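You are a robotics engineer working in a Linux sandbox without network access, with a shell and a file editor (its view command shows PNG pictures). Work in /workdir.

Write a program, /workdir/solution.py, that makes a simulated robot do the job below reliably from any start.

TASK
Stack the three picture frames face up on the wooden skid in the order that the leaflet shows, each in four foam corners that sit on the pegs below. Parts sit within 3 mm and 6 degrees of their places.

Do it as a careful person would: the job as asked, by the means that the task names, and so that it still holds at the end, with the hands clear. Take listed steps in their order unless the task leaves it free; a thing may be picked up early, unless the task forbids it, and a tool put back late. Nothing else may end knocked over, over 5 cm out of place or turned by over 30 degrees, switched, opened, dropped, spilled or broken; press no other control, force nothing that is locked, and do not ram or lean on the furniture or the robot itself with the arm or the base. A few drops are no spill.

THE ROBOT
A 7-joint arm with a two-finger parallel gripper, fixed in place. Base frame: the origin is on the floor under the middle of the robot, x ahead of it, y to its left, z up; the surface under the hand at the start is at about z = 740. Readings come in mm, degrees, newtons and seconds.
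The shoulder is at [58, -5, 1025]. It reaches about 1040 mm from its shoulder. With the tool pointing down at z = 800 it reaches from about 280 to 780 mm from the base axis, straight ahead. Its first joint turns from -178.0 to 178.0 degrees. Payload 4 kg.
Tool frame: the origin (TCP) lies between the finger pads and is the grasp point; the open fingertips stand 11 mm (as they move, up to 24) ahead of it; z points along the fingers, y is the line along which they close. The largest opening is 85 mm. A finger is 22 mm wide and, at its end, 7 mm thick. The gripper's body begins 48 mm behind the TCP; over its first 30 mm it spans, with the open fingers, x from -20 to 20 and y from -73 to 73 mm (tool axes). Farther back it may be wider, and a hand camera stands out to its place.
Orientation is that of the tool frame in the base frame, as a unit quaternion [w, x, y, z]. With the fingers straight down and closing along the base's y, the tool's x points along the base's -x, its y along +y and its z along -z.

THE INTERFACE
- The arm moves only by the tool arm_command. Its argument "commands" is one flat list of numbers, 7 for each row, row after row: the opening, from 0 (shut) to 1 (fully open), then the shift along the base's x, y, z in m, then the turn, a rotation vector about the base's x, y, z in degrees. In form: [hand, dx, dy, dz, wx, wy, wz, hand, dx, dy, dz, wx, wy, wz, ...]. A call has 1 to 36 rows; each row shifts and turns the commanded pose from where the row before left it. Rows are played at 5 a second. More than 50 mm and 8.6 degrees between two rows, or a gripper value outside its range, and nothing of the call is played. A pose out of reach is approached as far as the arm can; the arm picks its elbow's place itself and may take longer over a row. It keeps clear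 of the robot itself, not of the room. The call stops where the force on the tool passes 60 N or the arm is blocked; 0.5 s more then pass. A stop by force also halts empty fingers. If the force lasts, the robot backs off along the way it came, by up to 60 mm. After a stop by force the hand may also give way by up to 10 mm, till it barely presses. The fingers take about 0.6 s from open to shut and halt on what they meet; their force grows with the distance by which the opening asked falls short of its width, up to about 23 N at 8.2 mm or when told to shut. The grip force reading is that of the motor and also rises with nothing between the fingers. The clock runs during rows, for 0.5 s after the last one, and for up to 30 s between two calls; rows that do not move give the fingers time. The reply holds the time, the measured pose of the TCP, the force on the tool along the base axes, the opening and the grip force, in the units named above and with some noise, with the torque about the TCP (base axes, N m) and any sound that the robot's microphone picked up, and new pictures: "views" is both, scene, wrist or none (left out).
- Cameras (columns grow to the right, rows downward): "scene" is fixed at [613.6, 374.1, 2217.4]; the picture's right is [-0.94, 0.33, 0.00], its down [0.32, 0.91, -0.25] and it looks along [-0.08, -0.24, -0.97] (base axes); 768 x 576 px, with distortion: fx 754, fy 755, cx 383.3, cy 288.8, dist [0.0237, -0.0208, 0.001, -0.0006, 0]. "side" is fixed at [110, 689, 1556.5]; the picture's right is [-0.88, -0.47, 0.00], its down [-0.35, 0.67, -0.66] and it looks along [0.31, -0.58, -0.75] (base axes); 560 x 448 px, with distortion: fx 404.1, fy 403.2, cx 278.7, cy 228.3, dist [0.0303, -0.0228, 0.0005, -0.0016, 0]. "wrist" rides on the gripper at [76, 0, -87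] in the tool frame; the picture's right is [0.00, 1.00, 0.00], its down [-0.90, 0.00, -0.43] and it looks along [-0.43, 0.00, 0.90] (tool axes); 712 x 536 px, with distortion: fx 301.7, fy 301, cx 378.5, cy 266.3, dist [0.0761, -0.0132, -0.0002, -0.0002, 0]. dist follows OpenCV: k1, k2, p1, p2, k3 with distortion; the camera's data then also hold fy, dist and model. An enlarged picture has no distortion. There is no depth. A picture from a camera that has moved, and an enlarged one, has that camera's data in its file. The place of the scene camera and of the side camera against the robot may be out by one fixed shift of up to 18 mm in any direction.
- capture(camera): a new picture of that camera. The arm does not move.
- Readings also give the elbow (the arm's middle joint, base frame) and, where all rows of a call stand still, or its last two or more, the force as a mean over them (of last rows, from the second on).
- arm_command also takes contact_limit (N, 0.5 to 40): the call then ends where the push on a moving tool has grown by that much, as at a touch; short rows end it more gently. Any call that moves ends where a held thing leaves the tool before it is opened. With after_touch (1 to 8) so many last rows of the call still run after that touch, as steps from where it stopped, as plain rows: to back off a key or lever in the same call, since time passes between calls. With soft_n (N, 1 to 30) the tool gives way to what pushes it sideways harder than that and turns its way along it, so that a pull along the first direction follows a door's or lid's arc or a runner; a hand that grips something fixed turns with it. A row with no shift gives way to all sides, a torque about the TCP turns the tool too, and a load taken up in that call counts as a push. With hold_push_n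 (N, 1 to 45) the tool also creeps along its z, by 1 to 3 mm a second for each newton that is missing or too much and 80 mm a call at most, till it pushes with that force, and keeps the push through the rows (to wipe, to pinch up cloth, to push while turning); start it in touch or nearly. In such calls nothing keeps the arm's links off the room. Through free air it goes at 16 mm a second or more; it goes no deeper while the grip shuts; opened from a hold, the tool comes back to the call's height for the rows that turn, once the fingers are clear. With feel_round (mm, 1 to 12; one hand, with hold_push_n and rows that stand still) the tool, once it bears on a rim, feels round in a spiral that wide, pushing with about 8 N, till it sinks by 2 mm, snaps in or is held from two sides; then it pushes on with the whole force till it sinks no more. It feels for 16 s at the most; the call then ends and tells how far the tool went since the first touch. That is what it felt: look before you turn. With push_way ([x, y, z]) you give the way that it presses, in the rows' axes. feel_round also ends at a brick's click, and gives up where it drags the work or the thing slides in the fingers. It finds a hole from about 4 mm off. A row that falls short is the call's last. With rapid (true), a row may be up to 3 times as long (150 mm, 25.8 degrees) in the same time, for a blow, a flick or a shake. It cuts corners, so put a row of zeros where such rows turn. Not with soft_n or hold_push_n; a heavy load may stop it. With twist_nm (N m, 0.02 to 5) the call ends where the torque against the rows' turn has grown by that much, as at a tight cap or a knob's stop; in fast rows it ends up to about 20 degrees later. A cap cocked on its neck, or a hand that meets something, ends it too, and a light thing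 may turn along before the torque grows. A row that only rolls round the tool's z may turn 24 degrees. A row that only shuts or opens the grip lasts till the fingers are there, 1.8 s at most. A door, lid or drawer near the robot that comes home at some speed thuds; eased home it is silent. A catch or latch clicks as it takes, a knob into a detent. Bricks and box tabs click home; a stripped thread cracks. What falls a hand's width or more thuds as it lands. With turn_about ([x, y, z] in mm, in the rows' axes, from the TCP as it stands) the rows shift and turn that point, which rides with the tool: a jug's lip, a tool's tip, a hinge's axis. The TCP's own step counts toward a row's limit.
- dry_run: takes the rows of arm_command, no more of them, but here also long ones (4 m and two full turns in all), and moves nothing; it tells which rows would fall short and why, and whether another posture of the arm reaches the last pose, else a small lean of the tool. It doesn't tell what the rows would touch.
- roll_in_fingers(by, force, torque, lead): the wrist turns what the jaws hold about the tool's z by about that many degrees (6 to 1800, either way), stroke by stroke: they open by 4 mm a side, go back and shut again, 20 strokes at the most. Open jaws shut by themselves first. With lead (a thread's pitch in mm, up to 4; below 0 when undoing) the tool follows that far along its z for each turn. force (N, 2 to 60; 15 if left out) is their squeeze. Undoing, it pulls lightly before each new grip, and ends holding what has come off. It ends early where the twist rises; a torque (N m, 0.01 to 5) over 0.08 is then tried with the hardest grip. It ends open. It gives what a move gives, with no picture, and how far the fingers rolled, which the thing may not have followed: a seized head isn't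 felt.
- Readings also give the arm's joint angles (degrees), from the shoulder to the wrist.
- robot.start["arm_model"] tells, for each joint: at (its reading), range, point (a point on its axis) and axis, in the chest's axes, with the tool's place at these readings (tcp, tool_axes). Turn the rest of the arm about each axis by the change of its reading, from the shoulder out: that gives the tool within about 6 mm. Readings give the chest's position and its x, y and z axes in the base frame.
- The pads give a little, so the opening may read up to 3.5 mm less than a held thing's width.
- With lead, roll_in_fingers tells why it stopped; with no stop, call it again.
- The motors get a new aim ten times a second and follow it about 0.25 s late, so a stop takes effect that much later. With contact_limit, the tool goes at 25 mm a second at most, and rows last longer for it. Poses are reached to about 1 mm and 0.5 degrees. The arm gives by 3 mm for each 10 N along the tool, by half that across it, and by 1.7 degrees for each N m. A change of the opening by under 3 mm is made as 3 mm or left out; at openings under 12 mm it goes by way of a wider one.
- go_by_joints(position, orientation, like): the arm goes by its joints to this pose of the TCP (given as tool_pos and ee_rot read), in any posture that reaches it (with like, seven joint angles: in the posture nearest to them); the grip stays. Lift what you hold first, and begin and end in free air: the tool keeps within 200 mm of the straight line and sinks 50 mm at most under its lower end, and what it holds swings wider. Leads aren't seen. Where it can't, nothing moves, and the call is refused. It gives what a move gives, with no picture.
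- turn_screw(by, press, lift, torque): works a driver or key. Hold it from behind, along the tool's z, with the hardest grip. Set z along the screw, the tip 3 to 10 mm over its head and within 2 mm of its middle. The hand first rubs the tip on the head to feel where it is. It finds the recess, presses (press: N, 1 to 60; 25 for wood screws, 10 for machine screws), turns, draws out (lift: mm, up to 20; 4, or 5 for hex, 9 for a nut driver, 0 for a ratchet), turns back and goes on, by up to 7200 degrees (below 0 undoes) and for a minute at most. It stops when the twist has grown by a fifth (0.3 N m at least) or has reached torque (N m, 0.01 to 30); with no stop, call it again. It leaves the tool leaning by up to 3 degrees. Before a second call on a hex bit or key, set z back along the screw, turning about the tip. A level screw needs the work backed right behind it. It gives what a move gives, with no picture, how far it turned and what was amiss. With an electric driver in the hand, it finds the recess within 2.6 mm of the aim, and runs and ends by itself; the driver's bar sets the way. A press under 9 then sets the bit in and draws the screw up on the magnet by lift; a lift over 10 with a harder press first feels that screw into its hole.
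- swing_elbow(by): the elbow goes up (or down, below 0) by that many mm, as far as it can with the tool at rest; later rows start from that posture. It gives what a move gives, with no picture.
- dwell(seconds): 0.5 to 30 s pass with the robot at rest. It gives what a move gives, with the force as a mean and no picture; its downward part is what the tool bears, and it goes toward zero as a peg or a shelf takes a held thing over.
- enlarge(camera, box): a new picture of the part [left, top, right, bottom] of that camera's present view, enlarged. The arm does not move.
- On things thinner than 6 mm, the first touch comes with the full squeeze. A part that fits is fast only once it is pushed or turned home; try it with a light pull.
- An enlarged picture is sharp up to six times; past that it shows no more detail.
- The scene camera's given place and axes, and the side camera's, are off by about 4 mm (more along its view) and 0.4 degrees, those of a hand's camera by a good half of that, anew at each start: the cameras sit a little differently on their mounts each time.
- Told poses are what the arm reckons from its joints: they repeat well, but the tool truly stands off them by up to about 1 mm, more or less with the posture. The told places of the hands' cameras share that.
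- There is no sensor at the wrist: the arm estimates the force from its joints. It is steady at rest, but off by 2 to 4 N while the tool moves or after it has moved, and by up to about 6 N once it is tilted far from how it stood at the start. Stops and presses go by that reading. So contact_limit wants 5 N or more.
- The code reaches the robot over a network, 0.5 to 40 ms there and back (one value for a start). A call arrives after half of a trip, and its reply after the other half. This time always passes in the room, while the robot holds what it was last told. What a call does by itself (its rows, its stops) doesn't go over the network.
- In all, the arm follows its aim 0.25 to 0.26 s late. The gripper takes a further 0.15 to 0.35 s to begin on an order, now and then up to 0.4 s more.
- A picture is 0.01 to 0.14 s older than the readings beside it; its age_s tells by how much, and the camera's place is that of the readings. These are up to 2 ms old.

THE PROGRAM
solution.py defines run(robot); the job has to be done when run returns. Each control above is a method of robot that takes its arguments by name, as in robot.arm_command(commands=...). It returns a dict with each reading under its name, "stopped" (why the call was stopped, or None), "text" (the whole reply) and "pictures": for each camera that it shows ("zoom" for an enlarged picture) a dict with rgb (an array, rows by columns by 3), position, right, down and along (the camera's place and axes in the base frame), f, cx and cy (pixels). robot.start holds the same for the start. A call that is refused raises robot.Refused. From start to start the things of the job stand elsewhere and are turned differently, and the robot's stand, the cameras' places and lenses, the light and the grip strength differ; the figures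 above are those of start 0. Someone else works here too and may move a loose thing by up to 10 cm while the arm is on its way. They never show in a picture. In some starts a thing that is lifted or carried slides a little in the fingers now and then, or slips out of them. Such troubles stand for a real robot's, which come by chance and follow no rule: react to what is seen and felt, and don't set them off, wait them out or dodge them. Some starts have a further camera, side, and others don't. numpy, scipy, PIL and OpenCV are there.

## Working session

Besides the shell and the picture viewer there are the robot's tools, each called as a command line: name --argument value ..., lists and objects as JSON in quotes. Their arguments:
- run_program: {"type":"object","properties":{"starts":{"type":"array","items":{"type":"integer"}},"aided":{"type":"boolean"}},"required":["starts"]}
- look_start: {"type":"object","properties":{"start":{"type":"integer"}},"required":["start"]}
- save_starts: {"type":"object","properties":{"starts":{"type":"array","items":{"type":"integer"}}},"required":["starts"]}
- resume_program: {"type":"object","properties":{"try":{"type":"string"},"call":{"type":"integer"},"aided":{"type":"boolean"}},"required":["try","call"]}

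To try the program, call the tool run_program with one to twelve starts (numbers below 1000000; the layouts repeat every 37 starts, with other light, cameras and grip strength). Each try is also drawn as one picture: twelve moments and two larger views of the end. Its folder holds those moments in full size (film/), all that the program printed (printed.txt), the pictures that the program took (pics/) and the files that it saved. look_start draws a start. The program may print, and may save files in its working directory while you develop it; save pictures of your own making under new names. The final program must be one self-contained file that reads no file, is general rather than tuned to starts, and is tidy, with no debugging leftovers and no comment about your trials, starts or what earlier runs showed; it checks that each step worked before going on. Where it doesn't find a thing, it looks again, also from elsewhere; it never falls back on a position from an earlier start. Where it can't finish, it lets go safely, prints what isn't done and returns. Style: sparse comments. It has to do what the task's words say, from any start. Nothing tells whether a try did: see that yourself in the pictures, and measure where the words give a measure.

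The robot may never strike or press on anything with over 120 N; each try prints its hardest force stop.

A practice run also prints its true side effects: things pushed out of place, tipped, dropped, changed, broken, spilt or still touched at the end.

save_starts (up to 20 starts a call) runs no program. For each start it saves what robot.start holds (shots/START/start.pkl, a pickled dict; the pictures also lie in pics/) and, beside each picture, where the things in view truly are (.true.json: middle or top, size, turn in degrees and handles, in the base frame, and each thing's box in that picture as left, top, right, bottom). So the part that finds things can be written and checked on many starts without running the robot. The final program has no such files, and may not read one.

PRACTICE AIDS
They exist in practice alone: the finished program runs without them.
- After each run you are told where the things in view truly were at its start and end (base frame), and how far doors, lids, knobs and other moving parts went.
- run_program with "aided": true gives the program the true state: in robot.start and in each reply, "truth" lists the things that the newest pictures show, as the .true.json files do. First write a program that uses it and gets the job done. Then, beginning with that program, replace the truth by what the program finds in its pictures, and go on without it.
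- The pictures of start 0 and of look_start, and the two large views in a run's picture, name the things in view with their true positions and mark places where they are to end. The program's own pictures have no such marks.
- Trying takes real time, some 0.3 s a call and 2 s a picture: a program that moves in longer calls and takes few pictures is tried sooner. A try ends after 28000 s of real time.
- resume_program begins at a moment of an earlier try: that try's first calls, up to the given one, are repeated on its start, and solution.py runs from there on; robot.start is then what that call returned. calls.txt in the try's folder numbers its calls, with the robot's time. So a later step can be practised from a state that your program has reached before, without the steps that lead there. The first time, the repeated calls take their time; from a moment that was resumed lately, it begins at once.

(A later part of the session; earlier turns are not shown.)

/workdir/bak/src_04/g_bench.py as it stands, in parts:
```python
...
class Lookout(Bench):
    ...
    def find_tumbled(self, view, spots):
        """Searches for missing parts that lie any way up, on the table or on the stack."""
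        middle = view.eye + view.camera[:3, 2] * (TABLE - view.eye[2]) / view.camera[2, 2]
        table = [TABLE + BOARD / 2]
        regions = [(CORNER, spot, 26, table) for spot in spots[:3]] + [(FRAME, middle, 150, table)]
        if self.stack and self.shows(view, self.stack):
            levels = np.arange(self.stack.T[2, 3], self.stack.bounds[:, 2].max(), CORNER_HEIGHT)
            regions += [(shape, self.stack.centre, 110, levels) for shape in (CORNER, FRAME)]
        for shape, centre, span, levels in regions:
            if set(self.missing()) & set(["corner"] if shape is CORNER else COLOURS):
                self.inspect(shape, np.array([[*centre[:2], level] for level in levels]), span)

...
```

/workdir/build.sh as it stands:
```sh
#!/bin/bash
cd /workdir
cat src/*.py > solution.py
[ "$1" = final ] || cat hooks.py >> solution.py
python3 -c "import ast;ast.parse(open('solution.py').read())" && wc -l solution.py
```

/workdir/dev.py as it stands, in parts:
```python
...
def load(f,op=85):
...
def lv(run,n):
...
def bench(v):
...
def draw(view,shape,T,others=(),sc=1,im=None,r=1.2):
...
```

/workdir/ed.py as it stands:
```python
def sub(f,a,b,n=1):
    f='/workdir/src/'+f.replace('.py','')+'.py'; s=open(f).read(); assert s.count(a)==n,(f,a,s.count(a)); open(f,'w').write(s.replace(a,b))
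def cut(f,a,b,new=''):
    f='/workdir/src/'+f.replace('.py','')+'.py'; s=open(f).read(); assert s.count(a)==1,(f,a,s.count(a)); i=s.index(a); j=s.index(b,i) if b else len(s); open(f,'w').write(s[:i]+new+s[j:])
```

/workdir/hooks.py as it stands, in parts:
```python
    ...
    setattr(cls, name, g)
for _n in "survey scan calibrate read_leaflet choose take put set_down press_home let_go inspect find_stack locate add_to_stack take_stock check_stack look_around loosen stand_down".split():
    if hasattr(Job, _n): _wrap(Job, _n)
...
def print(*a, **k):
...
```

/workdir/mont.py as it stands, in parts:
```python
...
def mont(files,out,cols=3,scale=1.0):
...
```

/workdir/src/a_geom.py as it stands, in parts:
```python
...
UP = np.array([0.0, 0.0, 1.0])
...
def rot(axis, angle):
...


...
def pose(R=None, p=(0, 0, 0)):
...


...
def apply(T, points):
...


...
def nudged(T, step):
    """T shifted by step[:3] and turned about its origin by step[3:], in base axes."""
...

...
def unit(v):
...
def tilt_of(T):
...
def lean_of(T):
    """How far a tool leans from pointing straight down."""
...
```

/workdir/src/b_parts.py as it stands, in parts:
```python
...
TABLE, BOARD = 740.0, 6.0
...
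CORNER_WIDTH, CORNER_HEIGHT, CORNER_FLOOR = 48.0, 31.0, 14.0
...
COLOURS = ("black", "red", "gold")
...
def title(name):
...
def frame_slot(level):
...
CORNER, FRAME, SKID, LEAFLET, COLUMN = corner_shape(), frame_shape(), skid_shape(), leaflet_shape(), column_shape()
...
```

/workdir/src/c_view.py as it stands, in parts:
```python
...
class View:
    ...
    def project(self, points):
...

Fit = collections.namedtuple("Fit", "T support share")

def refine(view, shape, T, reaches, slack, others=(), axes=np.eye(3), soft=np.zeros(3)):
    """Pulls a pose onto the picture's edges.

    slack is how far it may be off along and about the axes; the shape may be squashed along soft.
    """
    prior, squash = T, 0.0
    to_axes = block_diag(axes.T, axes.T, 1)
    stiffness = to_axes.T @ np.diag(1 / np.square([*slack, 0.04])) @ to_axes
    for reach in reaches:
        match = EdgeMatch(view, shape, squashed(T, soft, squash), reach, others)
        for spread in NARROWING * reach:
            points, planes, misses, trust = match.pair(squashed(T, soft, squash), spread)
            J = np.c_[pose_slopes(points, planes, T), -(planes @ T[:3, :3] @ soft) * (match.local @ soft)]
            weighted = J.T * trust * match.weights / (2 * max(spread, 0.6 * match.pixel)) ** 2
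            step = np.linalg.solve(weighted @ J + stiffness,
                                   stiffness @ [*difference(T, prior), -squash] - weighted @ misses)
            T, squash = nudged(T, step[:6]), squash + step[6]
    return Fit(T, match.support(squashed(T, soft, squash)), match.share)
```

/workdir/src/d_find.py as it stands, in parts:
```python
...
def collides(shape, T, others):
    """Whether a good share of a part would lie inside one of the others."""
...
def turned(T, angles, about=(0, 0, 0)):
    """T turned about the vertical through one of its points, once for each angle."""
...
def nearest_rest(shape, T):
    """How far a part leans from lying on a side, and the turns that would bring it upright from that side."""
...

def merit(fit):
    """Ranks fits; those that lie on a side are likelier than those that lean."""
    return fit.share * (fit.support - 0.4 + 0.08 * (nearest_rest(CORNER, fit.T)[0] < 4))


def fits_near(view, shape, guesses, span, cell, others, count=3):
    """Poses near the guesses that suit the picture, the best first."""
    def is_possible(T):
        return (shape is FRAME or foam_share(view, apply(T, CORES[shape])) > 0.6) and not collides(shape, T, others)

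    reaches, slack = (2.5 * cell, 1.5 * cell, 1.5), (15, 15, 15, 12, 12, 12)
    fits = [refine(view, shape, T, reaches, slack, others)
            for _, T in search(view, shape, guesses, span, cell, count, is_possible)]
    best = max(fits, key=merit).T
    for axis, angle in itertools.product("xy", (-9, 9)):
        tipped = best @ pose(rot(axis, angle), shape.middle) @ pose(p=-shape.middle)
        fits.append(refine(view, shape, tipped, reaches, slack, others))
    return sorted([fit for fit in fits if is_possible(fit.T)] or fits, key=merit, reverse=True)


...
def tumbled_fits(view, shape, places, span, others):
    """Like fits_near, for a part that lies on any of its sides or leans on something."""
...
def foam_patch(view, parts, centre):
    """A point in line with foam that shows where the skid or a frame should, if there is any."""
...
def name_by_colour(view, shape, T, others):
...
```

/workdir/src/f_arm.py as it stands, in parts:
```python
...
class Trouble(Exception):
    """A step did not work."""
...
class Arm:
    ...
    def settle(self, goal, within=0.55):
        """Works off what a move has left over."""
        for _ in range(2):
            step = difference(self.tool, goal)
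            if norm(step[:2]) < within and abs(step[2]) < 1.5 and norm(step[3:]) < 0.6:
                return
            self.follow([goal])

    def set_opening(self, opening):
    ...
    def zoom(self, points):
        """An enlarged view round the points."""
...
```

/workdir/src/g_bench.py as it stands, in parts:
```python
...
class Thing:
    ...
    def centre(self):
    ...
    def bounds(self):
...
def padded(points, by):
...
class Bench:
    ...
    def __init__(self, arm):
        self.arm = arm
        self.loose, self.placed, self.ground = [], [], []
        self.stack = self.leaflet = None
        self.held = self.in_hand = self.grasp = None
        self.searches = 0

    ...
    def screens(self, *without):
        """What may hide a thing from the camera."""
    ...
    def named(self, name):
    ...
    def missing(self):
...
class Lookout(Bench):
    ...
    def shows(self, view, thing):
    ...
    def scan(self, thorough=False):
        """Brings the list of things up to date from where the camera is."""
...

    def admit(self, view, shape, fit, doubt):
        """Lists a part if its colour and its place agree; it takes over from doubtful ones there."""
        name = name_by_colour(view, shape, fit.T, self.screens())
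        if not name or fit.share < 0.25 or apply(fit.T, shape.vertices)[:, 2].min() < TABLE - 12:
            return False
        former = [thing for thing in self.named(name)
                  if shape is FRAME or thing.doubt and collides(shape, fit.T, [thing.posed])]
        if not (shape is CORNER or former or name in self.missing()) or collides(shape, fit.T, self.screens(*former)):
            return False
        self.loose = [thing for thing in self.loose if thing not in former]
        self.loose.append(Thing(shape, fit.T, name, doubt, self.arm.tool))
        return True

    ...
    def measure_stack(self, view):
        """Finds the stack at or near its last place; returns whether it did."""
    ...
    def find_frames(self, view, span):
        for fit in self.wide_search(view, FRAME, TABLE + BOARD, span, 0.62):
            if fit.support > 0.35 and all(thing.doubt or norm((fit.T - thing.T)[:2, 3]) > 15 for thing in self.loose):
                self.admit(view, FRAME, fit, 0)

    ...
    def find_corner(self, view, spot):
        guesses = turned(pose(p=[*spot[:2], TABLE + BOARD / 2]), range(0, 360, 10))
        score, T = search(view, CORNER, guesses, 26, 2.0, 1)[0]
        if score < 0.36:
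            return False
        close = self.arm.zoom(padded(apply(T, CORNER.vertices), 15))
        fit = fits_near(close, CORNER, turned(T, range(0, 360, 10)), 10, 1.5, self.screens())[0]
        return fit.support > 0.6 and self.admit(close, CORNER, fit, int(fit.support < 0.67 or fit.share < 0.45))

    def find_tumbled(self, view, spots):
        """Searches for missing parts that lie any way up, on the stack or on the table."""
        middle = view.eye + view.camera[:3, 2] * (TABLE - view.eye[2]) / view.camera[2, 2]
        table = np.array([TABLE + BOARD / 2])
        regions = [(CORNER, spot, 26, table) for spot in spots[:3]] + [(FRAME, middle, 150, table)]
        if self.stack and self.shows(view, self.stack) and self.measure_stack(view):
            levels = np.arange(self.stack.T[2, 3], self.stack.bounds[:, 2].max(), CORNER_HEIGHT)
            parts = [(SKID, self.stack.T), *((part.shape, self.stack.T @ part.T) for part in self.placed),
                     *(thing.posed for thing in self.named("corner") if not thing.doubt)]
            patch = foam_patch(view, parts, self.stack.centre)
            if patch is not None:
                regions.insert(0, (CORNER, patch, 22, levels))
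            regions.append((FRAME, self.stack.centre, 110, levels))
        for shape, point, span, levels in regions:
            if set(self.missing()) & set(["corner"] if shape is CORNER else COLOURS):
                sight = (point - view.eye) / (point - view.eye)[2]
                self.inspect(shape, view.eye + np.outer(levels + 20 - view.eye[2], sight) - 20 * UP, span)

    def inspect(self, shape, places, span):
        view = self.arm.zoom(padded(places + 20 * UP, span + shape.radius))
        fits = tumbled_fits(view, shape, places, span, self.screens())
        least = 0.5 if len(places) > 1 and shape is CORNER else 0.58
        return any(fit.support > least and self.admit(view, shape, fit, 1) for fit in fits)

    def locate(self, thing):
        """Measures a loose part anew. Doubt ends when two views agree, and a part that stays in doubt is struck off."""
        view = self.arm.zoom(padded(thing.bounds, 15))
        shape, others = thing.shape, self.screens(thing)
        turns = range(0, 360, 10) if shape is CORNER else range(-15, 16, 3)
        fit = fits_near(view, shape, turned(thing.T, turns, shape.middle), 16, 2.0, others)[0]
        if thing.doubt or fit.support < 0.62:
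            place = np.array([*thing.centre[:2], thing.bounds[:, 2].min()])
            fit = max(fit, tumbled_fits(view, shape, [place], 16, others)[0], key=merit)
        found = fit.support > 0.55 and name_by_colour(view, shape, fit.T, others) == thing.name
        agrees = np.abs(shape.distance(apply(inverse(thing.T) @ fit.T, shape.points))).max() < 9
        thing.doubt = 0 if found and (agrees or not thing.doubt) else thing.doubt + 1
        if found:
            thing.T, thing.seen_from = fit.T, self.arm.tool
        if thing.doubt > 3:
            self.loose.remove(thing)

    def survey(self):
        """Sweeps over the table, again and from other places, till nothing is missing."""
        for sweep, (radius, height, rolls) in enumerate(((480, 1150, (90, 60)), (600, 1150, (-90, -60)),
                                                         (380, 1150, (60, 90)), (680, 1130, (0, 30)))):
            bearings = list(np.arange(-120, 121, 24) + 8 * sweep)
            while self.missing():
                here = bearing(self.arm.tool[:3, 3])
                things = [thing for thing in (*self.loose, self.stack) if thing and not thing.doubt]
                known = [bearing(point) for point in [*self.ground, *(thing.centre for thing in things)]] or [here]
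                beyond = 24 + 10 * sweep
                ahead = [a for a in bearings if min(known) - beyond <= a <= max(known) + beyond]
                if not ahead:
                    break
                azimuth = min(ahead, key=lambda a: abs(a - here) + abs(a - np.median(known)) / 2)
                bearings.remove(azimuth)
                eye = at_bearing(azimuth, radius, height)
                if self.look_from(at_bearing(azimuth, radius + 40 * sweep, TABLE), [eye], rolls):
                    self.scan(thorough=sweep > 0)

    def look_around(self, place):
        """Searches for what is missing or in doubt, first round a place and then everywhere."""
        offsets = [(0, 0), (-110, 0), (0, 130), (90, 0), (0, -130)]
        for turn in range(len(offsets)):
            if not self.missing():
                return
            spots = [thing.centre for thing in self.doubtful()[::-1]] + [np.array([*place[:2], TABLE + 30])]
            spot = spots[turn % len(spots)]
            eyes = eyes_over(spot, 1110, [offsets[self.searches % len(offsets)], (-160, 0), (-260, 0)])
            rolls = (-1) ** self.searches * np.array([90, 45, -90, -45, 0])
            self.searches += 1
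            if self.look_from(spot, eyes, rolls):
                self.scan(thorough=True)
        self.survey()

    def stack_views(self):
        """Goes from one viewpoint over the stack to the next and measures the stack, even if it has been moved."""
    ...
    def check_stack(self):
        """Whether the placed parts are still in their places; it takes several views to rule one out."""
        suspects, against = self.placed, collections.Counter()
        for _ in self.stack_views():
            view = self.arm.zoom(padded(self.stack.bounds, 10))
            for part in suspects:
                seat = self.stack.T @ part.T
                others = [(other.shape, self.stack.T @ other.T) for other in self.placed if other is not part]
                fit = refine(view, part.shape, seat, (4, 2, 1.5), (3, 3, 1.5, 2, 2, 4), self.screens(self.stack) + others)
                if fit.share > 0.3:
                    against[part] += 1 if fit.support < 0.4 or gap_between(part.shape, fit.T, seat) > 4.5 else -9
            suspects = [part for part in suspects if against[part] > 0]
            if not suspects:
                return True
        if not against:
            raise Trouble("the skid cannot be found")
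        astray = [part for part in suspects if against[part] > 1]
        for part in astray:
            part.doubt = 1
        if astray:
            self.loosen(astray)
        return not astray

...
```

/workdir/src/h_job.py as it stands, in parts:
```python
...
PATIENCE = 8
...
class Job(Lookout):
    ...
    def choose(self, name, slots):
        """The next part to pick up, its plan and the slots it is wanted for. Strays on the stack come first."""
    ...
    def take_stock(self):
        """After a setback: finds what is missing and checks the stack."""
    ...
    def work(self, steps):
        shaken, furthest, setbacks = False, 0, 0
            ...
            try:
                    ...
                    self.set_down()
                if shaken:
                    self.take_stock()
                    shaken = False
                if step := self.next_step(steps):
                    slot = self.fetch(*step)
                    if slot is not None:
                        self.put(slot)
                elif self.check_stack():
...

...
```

View /workdir/v/a.png

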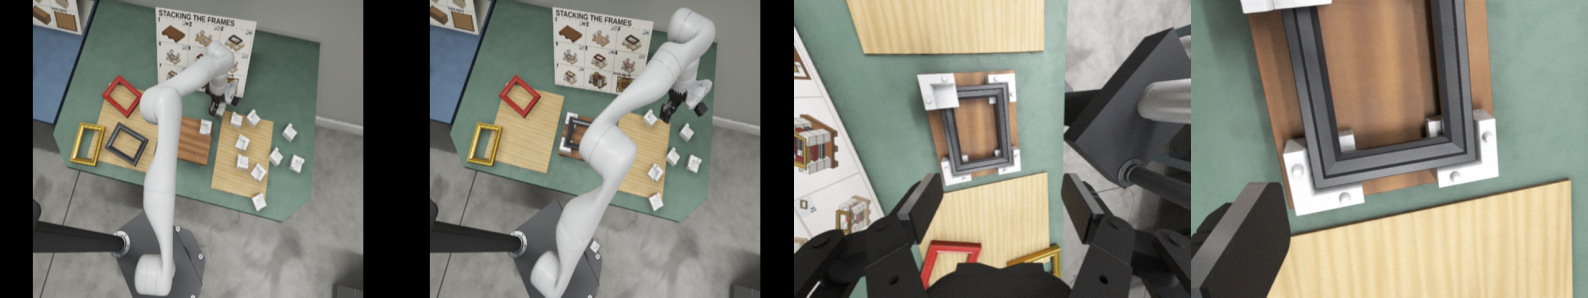

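```bash
cd /workdir; python3 - <<'E'
from ed import *
sub('g_bench','''        if self.stack and self.shows(view, self.stack) and self.measure_stack(view):
''','''        if self.stack and self.shows(view, self.stack):
            self.measure_stack(view)
''')
sub('g_bench','beyond = 24 + 10 * sweep','beyond = 30 + 6 * sweep')
sub('g_bench','''                fit = refine(view, part.shape, seat, (4, 2, 1.5), (3, 3, 1.5, 2, 2, 4), self.screens(self.stack) + others)
''','''                fit = refine(view, part.shape, seat, (4, 2, 1.5), (3, 3, 1.5, 2, 2, 4),
                             self.screens(self.stack) + others)
''')
sub('h_job','''                if shaken:
                    self.take_stock()
                    shaken = False
''','''                if shaken:
                    try:
                        self.take_stock()
                    finally:
                        setbacks += 2 * bool(self.missing())
                    shaken = False
''')
E
sed -n '/def work/,/too many/p' src/h_job.py
```

```text
    def work(self, steps):
        shaken, furthest, setbacks = False, 0, 0
        for _ in range(5 * len(steps)):
            try:
                if self.held:
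                    self.set_down()
                if shaken:
                    try:
                        self.take_stock()
                    finally:
                        setbacks += 2 * bool(self.missing())
                    shaken = False
                if step := self.next_step(steps):
                    slot = self.fetch(*step)
                    if slot is not None:
                        self.put(slot)
                elif self.check_stack():
                    return
                else:
                    raise Trouble("a part has left its place")
            except Trouble as trouble:
                print(f"Setback: {trouble}.")
                shaken, setbacks = True, setbacks + 1
            if len(self.placed) > furthest:
                furthest, setbacks = len(self.placed), 0
            if setbacks > PATIENCE:
                break
        raise Trouble("there were too many setbacks")
```

```bash
cd /workdir; python3 - <<'E'
from ed import *
sub('h_job','''                    try:
                        self.take_stock()
                    finally:
                        setbacks += 2 * bool(self.missing())
''','''                    self.take_stock()
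''')
sub('h_job','''            if setbacks > PATIENCE:
                break
''','''            if setbacks > PATIENCE:
                break
            if self.vain_searches > 2:
                raise Trouble(f"a {title(min(self.missing(), default='part'))} cannot be found")
''')
sub('h_job','5 * len(steps)','6 * len(steps)')
sub('g_bench','self.searches = 0','self.searches = self.vain_searches = 0')
sub('g_bench','''            if not self.missing():
                return
            spots =''','''            if not self.missing():
                break
            spots =''')
sub('g_bench','''                self.scan(thorough=True)
        self.survey()
''','''                self.scan(thorough=True)
        self.survey()
        self.vain_searches = self.vain_searches + 1 if self.missing() else 0
''')
sub('h_job','''            if setbacks > PATIENCE:
                break
            if self.vain_searches > 2:
                raise Trouble(f"a {title(min(self.missing(), default='part'))} cannot be found")
''','''            if self.vain_searches > 2 and self.missing():
                raise Trouble(f"the {title(min(self.missing()))} cannot be found")
            if setbacks > PATIENCE:
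                break
''')
E
cat > t25.py <<'E'
from dev import *
for n in (324,328):
    v=lv('013_start41',n); b=bench(v); t=time.time(); print(b.missing(), b.shows(v,b.stack))
    b.find_tumbled(v,[]); print(n,round(time.time()-t),[(x.name,x.doubt,x.centre,round(tilt_of(x.T),1)) for x in b.loose])
    for x in b.loose:
        b.locate(x); print('  ',x.doubt,x.centre)
    print(b.measure_stack(v), refine(v,b.stack.shape,b.stack.T,(2,1.5),(1,)*6,b.screens(b.stack))[1:])
E
python3 t25.py
```

```text
Counter({'gold': 1}) True
324 34 []
False (0.2957559288906546, np.float64(0.4471499102333932))
Counter({'gold': 1}) True
328 37 []
False (0.3337118287921144, np.float64(0.43334829443447037))
```

```bash
cd /workdir; cat > t25.py <<'E'
from dev import *
ims=[]
for n in (324,325,328,330):
    v=lv('013_start41',n); b=bench(v)
    levels=np.arange(b.stack.T[2,3],b.stack.bounds[:,2].max(),CORNER_HEIGHT)
    fs=tumbled_fits(v,FRAME,[np.r_[b.stack.centre[:2],z] for z in levels],110,b.screens())
    g=max((refine(v,FRAME,T,(8,4,2,1.5),(10,10,10,8,8,8),b.screens()) for T in [pose(rot('z',3)@rot('y',a),(501,57,851)) for a in (-12,-6,0,6,12)]),key=lambda f:f.support)
    print(n,[(round(f.support,2),round(f.share,2),apply(f.T,FRAME.middle).round(),round(tilt_of(f.T))) for f in fs[:2]],'TRUE',round(g.support,2),round(g.share,2),apply(g.T,FRAME.middle).round(),round(tilt_of(g.T)),collides(FRAME,g.T,b.screens()),name_by_colour(v,FRAME,g.T,b.screens()))
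    p=v.project(b.stack.centre).astype(int); im=np.pad(draw(v,FRAME,g.T,b.screens(),sc=2,r=1.5),((300,300),(300,300),(0,0))); ims.append(im[2*p[1]:2*p[1]+600,2*p[0]:2*p[0]+600].copy())
mont(ims,'v/a.png',4,.65)
E
python3 t25.py
```

```text
324 [(0.35, np.float64(0.85), array([493.,  57., 865.]), 21), (0.15, np.float64(0.3), array([444.,  39., 874.]), 62)] TRUE 0.27 0.9 [496.  56. 864.] 5 False gold
325 [(0.4, np.float64(0.85), array([493.,  57., 865.]), 21), (0.36, np.float64(0.85), array([490.,  57., 873.]), 22)] TRUE 0.3 0.85 [502.  56. 859.] 12 False gold
328 [(0.42, np.float64(0.85), array([503.,  57., 864.]), 20), (0.41, np.float64(0.85), array([503.,  57., 864.]), 20)] TRUE 0.32 0.85 [502.  55. 854.] 16 False gold
330 [(0.42, np.float64(0.85), array([503.,  57., 864.]), 20), (0.42, np.float64(0.85), array([503.,  57., 864.]), 20)] TRUE 0.29 0.81 [500.  55. 849.] 3 False gold
```

View /workdir/v/a.png

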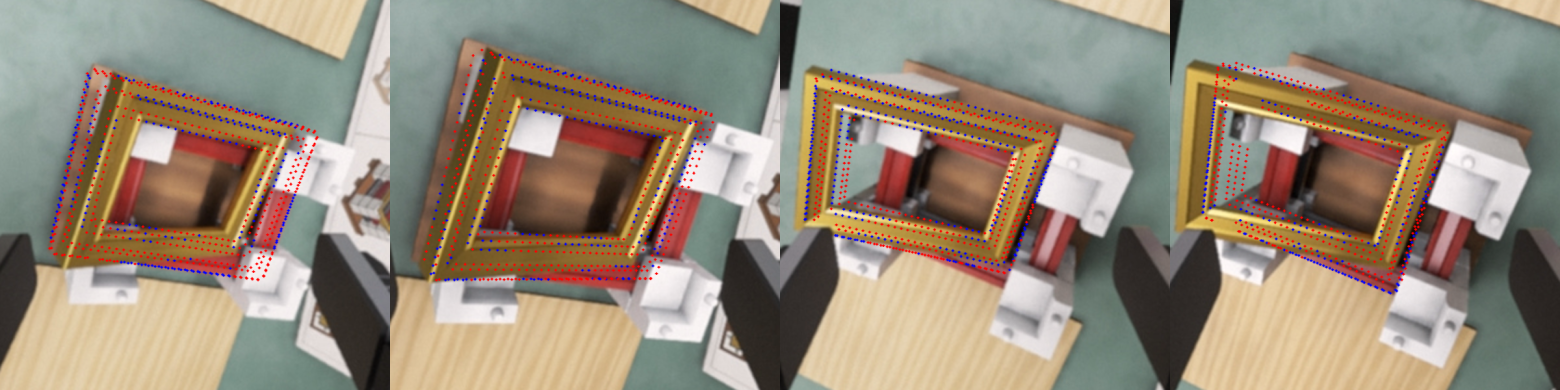

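```bash
cd /workdir; cat > t25.py <<'E'
from dev import *
ims=[]; out={}
for n in (325,330):
    v=lv('013_start41',n); b=bench(v)
    levels=np.arange(b.stack.T[2,3],b.stack.bounds[:,2].max(),CORNER_HEIGHT)
    f=tumbled_fits(v,FRAME,[np.r_[b.stack.centre[:2],z] for z in levels],110,b.screens())[0]
    out[n]=f.T
    g=f
    for k in range(4):
        g=refine(v,FRAME,g.T,(7.5,4.5,1.5),(15,15,15,12,12,12),b.screens()); print(n,round(g.support,2),apply(g.T,FRAME.middle),round(tilt_of(g.T),1))
    p=v.project(apply(f.T,FRAME.middle)).astype(int); im=np.pad(draw(v,FRAME,f.T,b.screens(),sc=3,r=1.5),((350,350),(400,400),(0,0))); ims.append(im[3*p[1]:3*p[1]+700,3*p[0]:3*p[0]+800].copy())
pickle.dump(out,open('v/g41.pkl','wb'))
mont(ims,'v/a.png',2,.9)
E
python3 t25.py; grep -hE "best locate v [0-9]+ F" runs/011_start1*/log.txt | awk '{for(i=1;i<=NF;i++) if($i=="sup") printf "%s ", $(i+1)}'
```

```text
325 0.4 [492.71  56.96 864.78] 21.1
325 0.4 [492.72  56.95 864.75] 21.0
325 0.4 [492.7   56.96 864.8 ] 21.1
325 0.4 [492.7   56.96 864.79] 21.1
330 0.43 [503.46  57.19 864.37] 20.6
330 0.43 [503.46  57.18 864.36] 20.6
330 0.42 [503.45  57.17 864.35] 20.6
330 0.42 [503.46  57.18 864.37] 20.6
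0.81 0.81 0.83 0.78 0.78 0.79 0.87 0.87 0.84 0.86 0.82 0.84 0.84 0.83 0.82 0.84 0.87 0.86 0.85 0.83 0.84 0.81 0.84 0.87 0.85 0.83 
```

View /workdir/v/a.png

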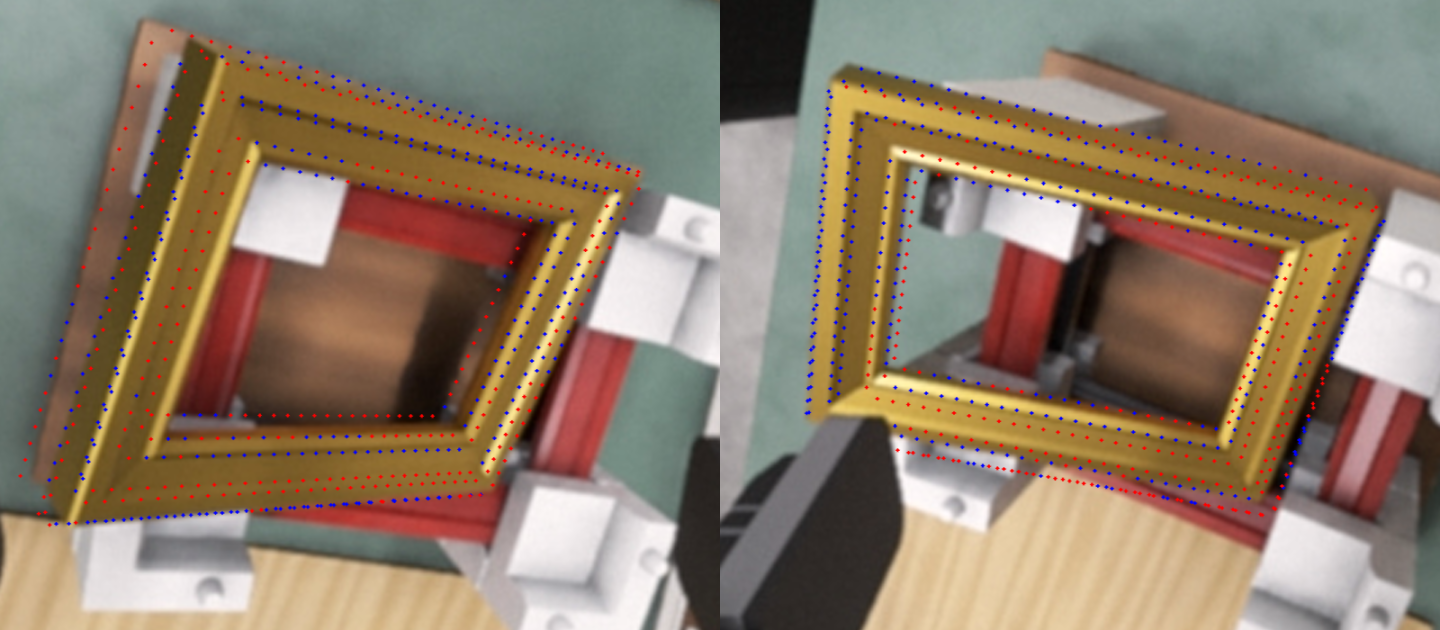

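```bash
cd /workdir; cat > t25.py <<'E'
from dev import *
out=pickle.load(open('v/g41.pkl','rb'))
def jolts(shape,T,view):
    centre=apply(T,shape.middle); steps=[]
    for sign in (-1,1):
        steps+=[np.r_[0,0,0,sign*9*T[:3,k]] for k in (0,1)]+[np.r_[sign*4*T[:3,k],0,0,0] for k in (0,1)]+[np.r_[sign*10*unit(view.eye-centre),0,0,0]]
    return [nudged(pose(T[:3,:3],centre),s)@pose(p=-shape.middle) for s in steps]
for n in (324,325,328,330):
    v=lv('013_start41',n); b=bench(v); T=out[325 if n<327 else 330]
    for reaches in ((7.5,4.5,1.5),(4.5,3,1.5),(3,3,1.5)):
        t=time.time(); fs=[refine(v,FRAME,T,(7.5,4.5,1.5),(15,15,15,12,12,12),b.screens())]; s=[]
        for k in range(4):
            best=max(fs,key=merit); fs+=[refine(v,FRAME,X,reaches,(15,15,15,12,12,12),b.screens()) for X in jolts(FRAME,best.T,v)]
            s.append(round(max(fs,key=merit).support,2))
        f=max(fs,key=merit); print(n,reaches,s,apply(f.T,FRAME.middle),round(tilt_of(f.T),1),round(time.time()-t,1))
E
python3 t25.py
```

```text
324 (7.5, 4.5, 1.5) [0.4, 0.4, 0.4, 0.4] [499.23  56.43 857.79] 22.1 2.7
324 (4.5, 3, 1.5) [0.35, 0.35, 0.35, 0.35] [492.58  57.13 864.65] 21.1 2.7
324 (3, 3, 1.5) [0.35, 0.35, 0.35, 0.35] [492.55  57.15 864.73] 21.1 2.5
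325 (7.5, 4.5, 1.5) [0.47, 0.47, 0.47, 0.47] [499.21  56.4  858.3 ] 22.1 2.4
325 (4.5, 3, 1.5) [0.41, 0.41, 0.41, 0.41] [489.74  56.52 872.49] 22.3 2.5
325 (3, 3, 1.5) [0.41, 0.41, 0.41, 0.41] [489.73  56.52 872.5 ] 22.3 2.5
328 (7.5, 4.5, 1.5) [0.47, 0.48, 0.48, 0.48] [500.11  56.98 859.36] 22.0 2.4
328 (4.5, 3, 1.5) [0.42, 0.42, 0.42, 0.42] [503.42  57.42 864.39] 20.3 2.4
328 (3, 3, 1.5) [0.42, 0.42, 0.42, 0.42] [503.42  57.42 864.39] 20.3 2.8
330 (7.5, 4.5, 1.5) [0.51, 0.51, 0.51, 0.51] [500.22  56.73 859.42] 22.3 2.3
330 (4.5, 3, 1.5) [0.43, 0.43, 0.43, 0.43] [503.46  57.19 864.37] 20.6 2.2
330 (3, 3, 1.5) [0.43, 0.43, 0.43, 0.43] [503.46  57.19 864.37] 20.6 2.2
```

```bash
cd /workdir; python3 - <<'E'
from ed import *
cut('d_find','''    best = max(fits, key=merit).T
''','''    return sorted([fit for fit in fits if is_possible''','''    for _ in range(2):
        best = max(fits, key=merit)
        fits += [refine(view, shape, T, reaches, slack, others) for T in jolted(view, shape, best.T)]
        if best.support > 0.7:
            break
''')
sub('d_find','def fits_near','''def jolted(view, shape, T):
    """Poses a little way off, from which a fit that has caught the wrong edges may do better."""
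    centred = T @ pose(p=shape.middle)
    x, y, sight = T[:3, 0], T[:3, 1], unit(view.eye - centred[:3, 3])
    steps = block_diag([4 * x, 4 * y, 10 * sight], [9 * x, 9 * y])
    return [nudged(centred, step) @ pose(p=-shape.middle) for step in (*steps, *-steps)]


def is_convincing(shape, fit):
    """A frame in full view has so many edges that less support will do."""
    return fit.support > (0.38 if shape is FRAME and fit.share > 0.55 else 0.53)


def fits_near''')
sub('g_bench','''        least = 0.5 if len(places) > 1 and shape is CORNER else 0.58
        return any(fit.support > least and self.admit(view, shape, fit, 1) for fit in fits)
''','''        return any(is_convincing(shape, fit) and self.admit(view, shape, fit, 1) for fit in fits)
''')
sub('g_bench','found = fit.support > 0.55 and name_by_colour','found = is_convincing(shape, fit) and name_by_colour')
E
cat > t25.py <<'E'
from dev import *
for n,m in ((324,328),(330,325)):
    v=lv('013_start41',n); b=bench(v); t=time.time()
    b.find_tumbled(v,[]); print(n,round(time.time()-t),[(x.name,x.doubt,x.centre,round(tilt_of(x.T),1)) for x in b.loose])
    w=lv('013_start41',m); b.arm.zoom=lambda p:w; b.arm.tool=w.tool
    for x in b.loose:
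        b.locate(x); print('  ',x.doubt,x.centre)
    print(b.measure_stack(w), refine(w,b.stack.shape,b.stack.T,(2,1.5),(1,)*6,b.screens(b.stack))[1:])
    th,p,s=b.choose('gold',turned(frame_slot(2),(0,180))); print(th.name,lean_of(p.tool),p.slot is not None,len(b.placed))
E
python3 t25.py
# how often would the lower corner threshold let table phantoms in?
cat runs/013_start4*/log.txt runs/013_start3*/log.txt | grep -E "best tumbled_fits v [0-9]+ C" | awk '{for(i=1;i<=NF;i++) if($i=="sup"){s=$(i+1); h=$(i+3)}; if(h>=0.25) c[int(s*20)/20]++} END{for(k in c) print k,c[k]}' | sort -n | tr '\n' ';'
```

```text
324 35 []
False (0.3337118287921144, np.float64(0.43334829443447037))
0 6;0.05 22;0.1 14;0.15 35;0.2 57;0.25 88;0.3 102;0.35 157;0.4 201;0.45 196;0.5 168;0.55 111;0.6 44;0.65 41;0.7 17;0.75 17;0.8 7;0.85 1;Traceback (most recent call last):
  File "/workdir/t25.py", line 9, in <module>
    th,p,s=b.choose('gold',turned(frame_slot(2),(0,180))); print(th.name,lean_of(p.tool),p.slot is not None,len(b.placed))
           ~~~~~~~~^^^^^^^^^^^^^^^^^^^^^^^^^^^^^^^^^^^^^^
  File "/workdir/src/h_job.py", line 92, in choose
    raise Trouble(f"no {title(name)} can be taken")
dev.Trouble: no gold frame can be taken
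```

```bash
cd /workdir; python3 - <<'E'
from ed import *
cut('d_find','def is_convincing','def fits_near','''def is_convincing(shape, fit, least):
    """Less support will do for a frame in full view, which has many edges."""
    return fit.support > (0.38 if shape is FRAME and fit.share > 0.55 else least)


''')
sub('g_bench','found = is_convincing(shape, fit) and','found = is_convincing(shape, fit, 0.55) and')
cut('g_bench','    def find_tumbled','    def locate','''    def find_tumbled(self, view, spots):
        """Searches for missing parts that lie any way up, on the stack or on the table."""
        middle = view.eye + view.camera[:3, 2] * (TABLE - view.eye[2]) / view.camera[2, 2]
        table = np.array([TABLE + BOARD / 2])
        if self.stack and self.shows(view, self.stack):
            self.measure_stack(view)
            levels = np.arange(self.stack.T[2, 3], self.stack.bounds[:, 2].max(), CORNER_HEIGHT)
            parts = [(SKID, self.stack.T), *((part.shape, self.stack.T @ part.T) for part in self.placed),
                     *(thing.posed for thing in self.named("corner") if not thing.doubt)]
            patch = foam_patch(view, parts, self.stack.centre)
            if patch is not None:
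                self.inspect(CORNER, patch, levels, 22, least=0.5)
            self.inspect(FRAME, self.stack.centre, levels, 110)
        for spot in spots[:3]:
            self.inspect(CORNER, spot, table, 26)
        self.inspect(FRAME, middle, table, 150)

    def inspect(self, shape, point, levels, span, least=0.58):
        """Looks closely for a missing part on one of the levels, where the line of sight to a point meets it."""
        if set(self.missing()) & set(["corner"] if shape is CORNER else COLOURS):
            eye = (self.arm.tool @ self.arm.mount)[:3, 3]
            middles = eye + np.outer(levels + 20 - eye[2], (point - eye) / (point - eye)[2])
            view = self.arm.zoom(padded(middles, span + shape.radius))
            for fit in tumbled_fits(view, shape, middles - 20 * UP, span, self.screens()):
                if is_convincing(shape, fit, least) and self.admit(view, shape, fit, 1):
                    return

''')
E
sed -i 's/add_to_stack take_stock/add_to_stack take_stock/; s/let_go inspect find_stack/let_go find_stack/' hooks.py
cat > t25.py <<'E'
import dev
from dev import *
_t=dev.tumbled_fits
def tf(*a):
    fs=_t(*a); print('   ',[(round(f.support,2),round(float(f.share),2),apply(f.T,FRAME.middle).round(),round(tilt_of(f.T))) for f in fs[:2]]); return fs
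dev.tumbled_fits=tf
for n,m in ((325,330),(330,325)):
    v=lv('013_start41',n); b=bench(v); t=time.time(); b.shows=lambda *a:True
    b.find_tumbled(v,[]); print(n,round(time.time()-t),[(x.name,x.doubt,x.centre,round(tilt_of(x.T),1)) for x in b.loose])
    w=lv('013_start41',m); b.arm.zoom=lambda p:w; b.arm.tool=w.tool
    for x in b.loose:
        b.locate(x); print('  ',x.doubt,x.centre)
    print(b.measure_stack(w), refine(w,b.stack.shape,b.stack.T,(2,1.5),(1,)*6,b.screens(b.stack))[1:])
    if b.loose: th,p,s=b.choose('gold',turned(frame_slot(2),(0,180))); print(th.name,lean_of(p.tool),p.slot is not None,len(b.placed))
E
python3 t25.py
```

```text
    [(0.29, 0.07, array([429.,  18., 874.]), 71), (0.18, 0.16, array([437.,  19., 864.]), 66)]
    [(0.2, 0.2, array([578., -23., 834.]), 59), (0.1, 0.14, array([423., -19., 806.]), 67)]
325 38 []
False (0.355604405407409, np.float64(0.43260023937761816))
    [(0.51, 0.85, array([500.,  57., 859.]), 22), (0.51, 0.86, array([500.,  57., 859.]), 22)]
    [(0.42, 0.15, array([501.,  -3., 839.]), 61), (0.38, 0.17, array([483., -11., 837.]), 60)]
330 37 [('gold', 1, array([500.22,  56.74, 859.42]), np.float64(22.3))]
    [(0.47, 0.85, array([499.,  56., 858.]), 22), (0.47, 0.85, array([499.,  56., 858.]), 22)]
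   0 [499.22  56.4  858.28]
True (0.4386122531915615, np.float64(0.2651481149012568))
gold 8.04065836425832 True 14
```

```bash
cd /workdir; python3 - <<'E'
from ed import *
sub('c_view','"Fit", "T support share"','"Fit", "shape T support share"')
sub('c_view','return Fit(T, match','return Fit(shape, T, match')
cut('d_find','def merit','def jolted','''def merit(fit):
    """Ranks fits; those that lie on a side are likelier than those that lean."""
    by_chance = 0.4 if fit.shape is CORNER else 0.2
    return fit.share * (fit.support - by_chance + 0.08 * (nearest_rest(fit.shape, fit.T)[0] < 4))


''')
sub('d_find','def is_convincing(shape, fit, least)','def is_convincing(fit, least)')
sub('d_find','0.38 if shape is FRAME and fit.share','0.38 if fit.shape is FRAME and fit.share')
sub('g_bench','is_convincing(shape, fit, 0.55)','is_convincing(fit, 0.55)')
sub('g_bench','is_convincing(shape, fit, least) and self.admit(view, shape, fit, 1)','is_convincing(fit, least) and self.admit(view, fit, 1)')
sub('g_bench','def admit(self, view, shape, fit, doubt):','def admit(self, view, fit, doubt):')
sub('g_bench','''        name = name_by_colour(view, shape, fit.T, self.screens())
''','''        shape = fit.shape
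        name = name_by_colour(view, shape, fit.T, self.screens())
''')
sub('g_bench','self.admit(view, FRAME, fit, 0)','self.admit(view, fit, 0)')
sub('g_bench','self.admit(close, CORNER, fit, int','self.admit(close, fit, int')
E
sed -i 's/\[1:\])$/[2:])/' t25.py; python3 t25.py; grep -n "merit" src/*.py
```

```text
    [(0.47, 0.85, array([499.,  56., 858.]), 22), (0.47, 0.85, array([499.,  56., 858.]), 22)]
    [(0.2, 0.2, array([578., -23., 834.]), 59), (0.1, 0.14, array([423., -19., 806.]), 67)]
325 34 [('gold', 1, array([499.19,  56.41, 858.35]), np.float64(22.2))]
    [(0.51, 0.85, array([500.,  57., 859.]), 22), (0.51, 0.85, array([500.,  57., 859.]), 22)]
   0 [500.23  56.73 859.43]
True (0.4107940615863155, np.float64(0.332024236983842))
gold 8.914123671285324 True 14
    [(0.51, 0.85, array([500.,  57., 859.]), 22), (0.51, 0.86, array([500.,  57., 859.]), 22)]
    [(0.29, 0.49, array([384.,   7., 773.]), 10), (0.28, 0.5, array([377.,   5., 764.]), 9)]
330 32 [('gold', 1, array([500.22,  56.74, 859.42]), np.float64(22.3))]
    [(0.47, 0.85, array([499.,  56., 858.]), 22), (0.47, 0.85, array([499.,  56., 858.]), 22)]
   0 [499.22  56.4  858.28]
True (0.4386122531915615, np.float64(0.2651481149012568))
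gold 8.04065836425832 True 14
src/d_find.py:115:def merit(fit):
src/d_find.py:143:        best = max(fits, key=merit)
src/d_find.py:147:    return sorted([fit for fit in fits if is_possible(fit.T)] or fits, key=merit, reverse=True)
src/d_find.py:171:    return sorted(fits, key=merit, reverse=True)
src/g_bench.py:298:            fit = max(fit, tumbled_fits(view, shape, [place], 16, others)[0], key=merit)
```

```bash
cd /workdir; cp -r src bak/src_05; ./build.sh; cat inj_drop.py >> solution.py; awk 'length>120' src/*.py
```

```text
1839 solution.py
```

run_program --starts '[41,45,46,49]' --aided true

```text
start 41: the program ran to its end; ended at 1795 s after 917 calls; force stops 0; side effects: none; picture: runs/014_start41/film.png
truly, at the start (base frame, mm): wooden skid middle [535.0, 37.0, 757.0], turned 2.0 degrees; foam stacking corner middle [367.0, -162.0, 765.0], turned -168.0 degrees; foam stacking corner middle [477.0, -89.0, 765.0], turned -87.0 degrees; foam stacking corner middle [347.0, 12.0, 759.0], turned 116.0 degrees; foam stacking corner middle [565.0, 192.0, 763.0], turned -17.0 degrees; black picture frame middle [403.0, 265.0, 754.0], turned -163.0 degrees; foam stacking corner middle [630.0, -334.0, 763.0], turned -103.0 degrees; foam stacking corner middle [473.0, -195.0, 765.0], turned -88.0 degrees; foam stacking corner middle [543.0, -188.0, 765.0], turned 101.0 degrees; foam stacking corner middle [805.0, -246.0, 759.0], turned 29.0 degrees; red picture frame middle [626.0, 419.0, 754.0], turned -19.0 degrees; foam stacking corner middle [474.0, -308.0, 765.0], turned -69.0 degrees; foam stacking corner middle [504.0, -450.0, 759.0], turned 167.0 degrees; foam stacking corner middle [553.0, -275.0, 765.0], turned 93.0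 degrees; foam stacking corner middle [645.0, -236.0, 765.0], turned 48.0 degrees; gold picture frame middle [362.0, 464.0, 753.0], turned -92.0 degrees
truly, at the end (base frame, mm): wooden skid middle [535.0, 37.0, 757.0], turned 2.0 degrees; foam stacking corner middle [606.0, 91.0, 817.0], turned -179.0 degrees; foam stacking corner middle [465.0, -17.0, 786.0], turned 2.0 degrees; foam stacking corner middle [605.0, 92.0, 786.0], turned -179.0 degrees; foam stacking corner middle [608.0, -13.0, 786.0], turned 92.0 degrees; black picture frame middle [535.0, 37.0, 789.0], turned -178.0 degrees; foam stacking corner middle [461.0, 88.0, 817.0], turned -88.0 degrees; foam stacking corner middle [609.0, -13.0, 848.0], turned 93.0 degrees; foam stacking corner middle [461.0, 88.0, 786.0], turned -88.0 degrees; foam stacking corner middle [464.0, -17.0, 848.0], turned 1.0 degrees; red picture frame middle [535.0, 36.0, 820.0], turned 2.0 degrees; foam stacking corner middle [605.0, 91.0, 848.0], turned -179.0 degrees; foam stacking corner middle [461.0, 88.0, 848.0], turned -86.0 degrees; foam stacking corner middle [464.0, -17.0, 817.0], turned 1.0 degrees; foam stacking corner middle [609.0, -13.0, 817.0], turned 92.0 degrees; gold picture frame middle [536.0, 37.0, 851.0], turned -178.0 degrees
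Setback: the corner slipped out of the fingers.
Setback: the corner slipped out of the fingers.
Setback: the corner slipped out of the fingers.
Setback: the corner slipped out of the fingers.
Setback: the gold frame slipped out of the fingers.
Done: the three frames are stacked.
calls 917 clock 1793.0 cpu 487 real 2820

start 45: the program ran to its end; ended at 3399 s after 1269 calls; force stops 0; side effects: fr corner10 on the floor; picture: runs/014_start45/film.png
truly, at the start (base frame, mm): wooden skid middle [420.0, 396.0, 757.0], turned -45.0 degrees; foam stacking corner middle [306.0, 272.0, 759.0], turned 78.0 degrees; foam stacking corner middle [488.0, 170.0, 765.0], turned -114.0 degrees; foam stacking corner middle [556.0, 285.0, 765.0], turned 2.0 degrees; foam stacking corner middle [651.0, 330.0, 765.0], turned -24.0 degrees; black picture frame middle [218.0, 478.0, 754.0], turned 43.0 degrees; foam stacking corner middle [414.0, 129.0, 763.0], turned -37.0 degrees; foam stacking corner middle [578.0, 161.0, 765.0], turned -43.0 degrees; foam stacking corner middle [603.0, 224.0, 765.0], turned 135.0 degrees; foam stacking corner middle [705.0, 183.0, 765.0], turned -88.0 degrees; red picture frame middle [291.0, 651.0, 754.0], turned -47.0 degrees; foam stacking corner middle [763.0, -10.0, 759.0], turned -60.0 degrees; foam stacking corner middle [610.0, 46.0, 765.0], turned -20.0 degrees; foam stacking corner middle [794.0, 95.0, 759.0], turned 151.0 degrees; foam stacking corner middle [856.0, 272.0, 759.0], turned 40.0 degrees; gold picture frame middle [62.0, 603.0, 754.0], turned -10.0 degrees
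truly, at the end (base frame, mm): wooden skid middle [419.0, 403.0, 757.0], turned -46.0 degrees; foam stacking corner middle [507.0, 387.0, 786.0], turned 134.0 degrees; foam stacking corner middle [332.0, 420.0, 786.0], turned -46.0 degrees; foam stacking corner middle [407.0, 491.0, 786.0], turned -136.0 degrees; foam stacking corner middle [432.0, 316.0, 786.0], turned 43.0 degrees; black picture frame middle [420.0, 403.0, 789.0], turned 134.0 degrees; foam stacking corner middle [221.0, 478.0, 765.0], turned 160.0 degrees; foam stacking corner middle [170.0, 429.0, 765.0], turned -40.0 degrees; foam stacking corner middle [671.0, 278.0, 765.0], turned 140.0 degrees; foam stacking corner middle [595.0, 105.0, 765.0], turned 20.0 degrees; red picture frame middle [271.0, 578.0, 754.0], turned -40.0 degrees; foam stacking corner middle [763.0, -10.0, 759.0], turned -60.0 degrees; foam stacking corner middle [345.0, -59.0, 19.0], turned -32.0 degrees; foam stacking corner middle [446.0, 154.0, 770.0], turned 162.0 degrees; foam stacking corner middle [545.0, 229.0, 765.0], turned 120.0 degrees; gold picture frame middle [62.0, 603.0, 754.0], turned -10.0 degrees
Setback: the corner slipped out of the fingers.
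Setback: the corner slipped out of the fingers.
Setback: the corner slipped out of the fingers.
Setback: the corner slipped out of the fingers.
Setback: no black frame can be taken.
Not done: the corner cannot be found. Not in place: 1 x red frame, 1 x gold frame, 8 x corner
calls 1211 clock 3399.5 cpu 1762 real 4729

start 46: the program ran to its end; ended at 1346 s after 664 calls; force stops 0; side effects: none; picture: runs/014_start46/film.png
truly, at the start (base frame, mm): wooden skid middle [373.0, 338.0, 757.0], turned -40.0 degrees; foam stacking corner middle [316.0, 160.0, 759.0], turned 94.0 degrees; foam stacking corner middle [655.0, 255.0, 765.0], turned 69.0 degrees; foam stacking corner middle [236.0, 258.0, 759.0], turned 116.0 degrees; foam stacking corner middle [570.0, 345.0, 763.0], turned -107.0 degrees; black picture frame middle [162.0, 433.0, 754.0], turned 131.0 degrees; foam stacking corner middle [488.0, 44.0, 765.0], turned -42.0 degrees; foam stacking corner middle [543.0, 126.0, 765.0], turned -43.0 degrees; foam stacking corner middle [600.0, 182.0, 765.0], turned -46.0 degrees; foam stacking corner middle [666.0, 106.0, 765.0], turned 9.0 degrees; red picture frame middle [235.0, 599.0, 754.0], turned -49.0 degrees; foam stacking corner middle [557.0, -23.0, 765.0], turned -93.0 degrees; foam stacking corner middle [528.0, 234.0, 765.0], turned -168.0 degrees; foam stacking corner middle [818.0, 255.0, 759.0], turned -115.0 degrees; foam stacking corner middle [463.0, 170.0, 765.0], turned -114.0 degrees; gold picture frame middle [54.0, 545.0, 754.0], turned 41.0 degrees
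truly, at the end (base frame, mm): wooden skid middle [374.0, 338.0, 757.0], turned -40.0 degrees; foam stacking corner middle [353.0, 423.0, 786.0], turned -130.0 degrees; foam stacking corner middle [396.0, 250.0, 817.0], turned 50.0 degrees; foam stacking corner middle [463.0, 331.0, 786.0], turned 140.0 degrees; foam stacking corner middle [396.0, 251.0, 786.0], turned 50.0 degrees; black picture frame middle [375.0, 337.0, 789.0], turned 140.0 degrees; foam stacking corner middle [463.0, 331.0, 848.0], turned 141.0 degrees; foam stacking corner middle [353.0, 423.0, 817.0], turned -130.0 degrees; foam stacking corner middle [284.0, 344.0, 817.0], turned -40.0 degrees; foam stacking corner middle [354.0, 423.0, 848.0], turned -131.0 degrees; red picture frame middle [374.0, 336.0, 820.0], turned -40.0 degrees; foam stacking corner middle [284.0, 345.0, 848.0], turned -40.0 degrees; foam stacking corner middle [463.0, 331.0, 817.0], turned 140.0 degrees; foam stacking corner middle [396.0, 250.0, 848.0], turned 50.0 degrees; foam stacking corner middle [285.0, 344.0, 786.0], turned -40.0 degrees; gold picture frame middle [375.0, 336.0, 851.0], turned 140.0 degrees
Setback: the corner is not where it was.
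Setback: the corner slipped out of the fingers.
Setback: the corner slipped out of the fingers.
Setback: the corner slipped out of the fingers.
Setback: the corner slipped out of the fingers.
Setback: the corner cannot be taken as it lies.
Setback: the corner cannot be taken as it lies.
Setback: the corner cannot be taken as it lies.
Done: the three frames are stacked.
calls 664 clock 1343.1 cpu 306 real 1958

start 49: the program ran to its end; ended at 2745 s after 863 calls; force stops 0; side effects: none; picture: runs/014_start49/film.png
truly, at the start (base frame, mm): wooden skid middle [423.0, 303.0, 757.0], turned -45.0 degrees; foam stacking corner middle [378.0, 131.0, 759.0], turned -148.0 degrees; foam stacking corner middle [730.0, -40.0, 759.0], turned -120.0 degrees; foam stacking corner middle [878.0, 125.0, 759.0], turned 45.0 degrees; foam stacking corner middle [545.0, 155.0, 765.0], turned -57.0 degrees; black picture frame middle [205.0, 363.0, 754.0], turned -145.0 degrees; foam stacking corner middle [273.0, 237.0, 759.0], turned 93.0 degrees; foam stacking corner middle [578.0, 91.0, 765.0], turned -43.0 degrees; foam stacking corner middle [635.0, 147.0, 765.0], turned -46.0 degrees; foam stacking corner middle [554.0, 376.0, 759.0], turned 64.0 degrees; red picture frame middle [268.0, 666.0, 754.0], turned 41.0 degrees; foam stacking corner middle [632.0, -62.0, 762.0], turned -76.0 degrees; foam stacking corner middle [552.0, 17.0, 765.0], turned 17.0 degrees; foam stacking corner middle [863.0, 240.0, 759.0], turned -61.0 degrees; foam stacking corner middle [699.0, 209.0, 765.0], turned 180.0 degrees; gold picture frame middle [111.0, 537.0, 754.0], turned -74.0 degrees
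truly, at the end (base frame, mm): wooden skid middle [423.0, 303.0, 757.0], turned -45.0 degrees; foam stacking corner middle [335.0, 317.0, 786.0], turned -45.0 degrees; foam stacking corner middle [730.0, -40.0, 759.0], turned -120.0 degrees; foam stacking corner middle [878.0, 125.0, 759.0], turned 45.0 degrees; foam stacking corner middle [437.0, 216.0, 786.0], turned 45.0 degrees; black picture frame middle [424.0, 303.0, 789.0], turned -46.0 degrees; foam stacking corner middle [409.0, 391.0, 786.0], turned -135.0 degrees; foam stacking corner middle [424.0, 298.0, 791.0], turned -91.0 degrees; foam stacking corner middle [506.0, 292.0, 821.0], turned 130.0 degrees; foam stacking corner middle [511.0, 289.0, 786.0], turned 135.0 degrees; red picture frame middle [598.0, 104.0, 754.0], turned 140.0 degrees; foam stacking corner middle [437.0, 215.0, 817.0], turned 45.0 degrees; foam stacking corner middle [335.0, 317.0, 817.0], turned -44.0 degrees; foam stacking corner middle [863.0, 240.0, 759.0], turned -61.0 degrees; foam stacking corner middle [410.0, 391.0, 817.0], turned -135.0 degrees; gold picture frame middle [111.0, 537.0, 754.0], turned -74.0 degrees
Setback: the corner slipped out of the fingers.
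Setback: the corner slipped out of the fingers.
Setback: the red frame slipped out of the fingers.
Not done: the corner cannot be found. Not in place: 1 x red frame, 1 x gold frame, 5 x corner
calls 843 clock 2745.0 cpu 1701 real 4062
```

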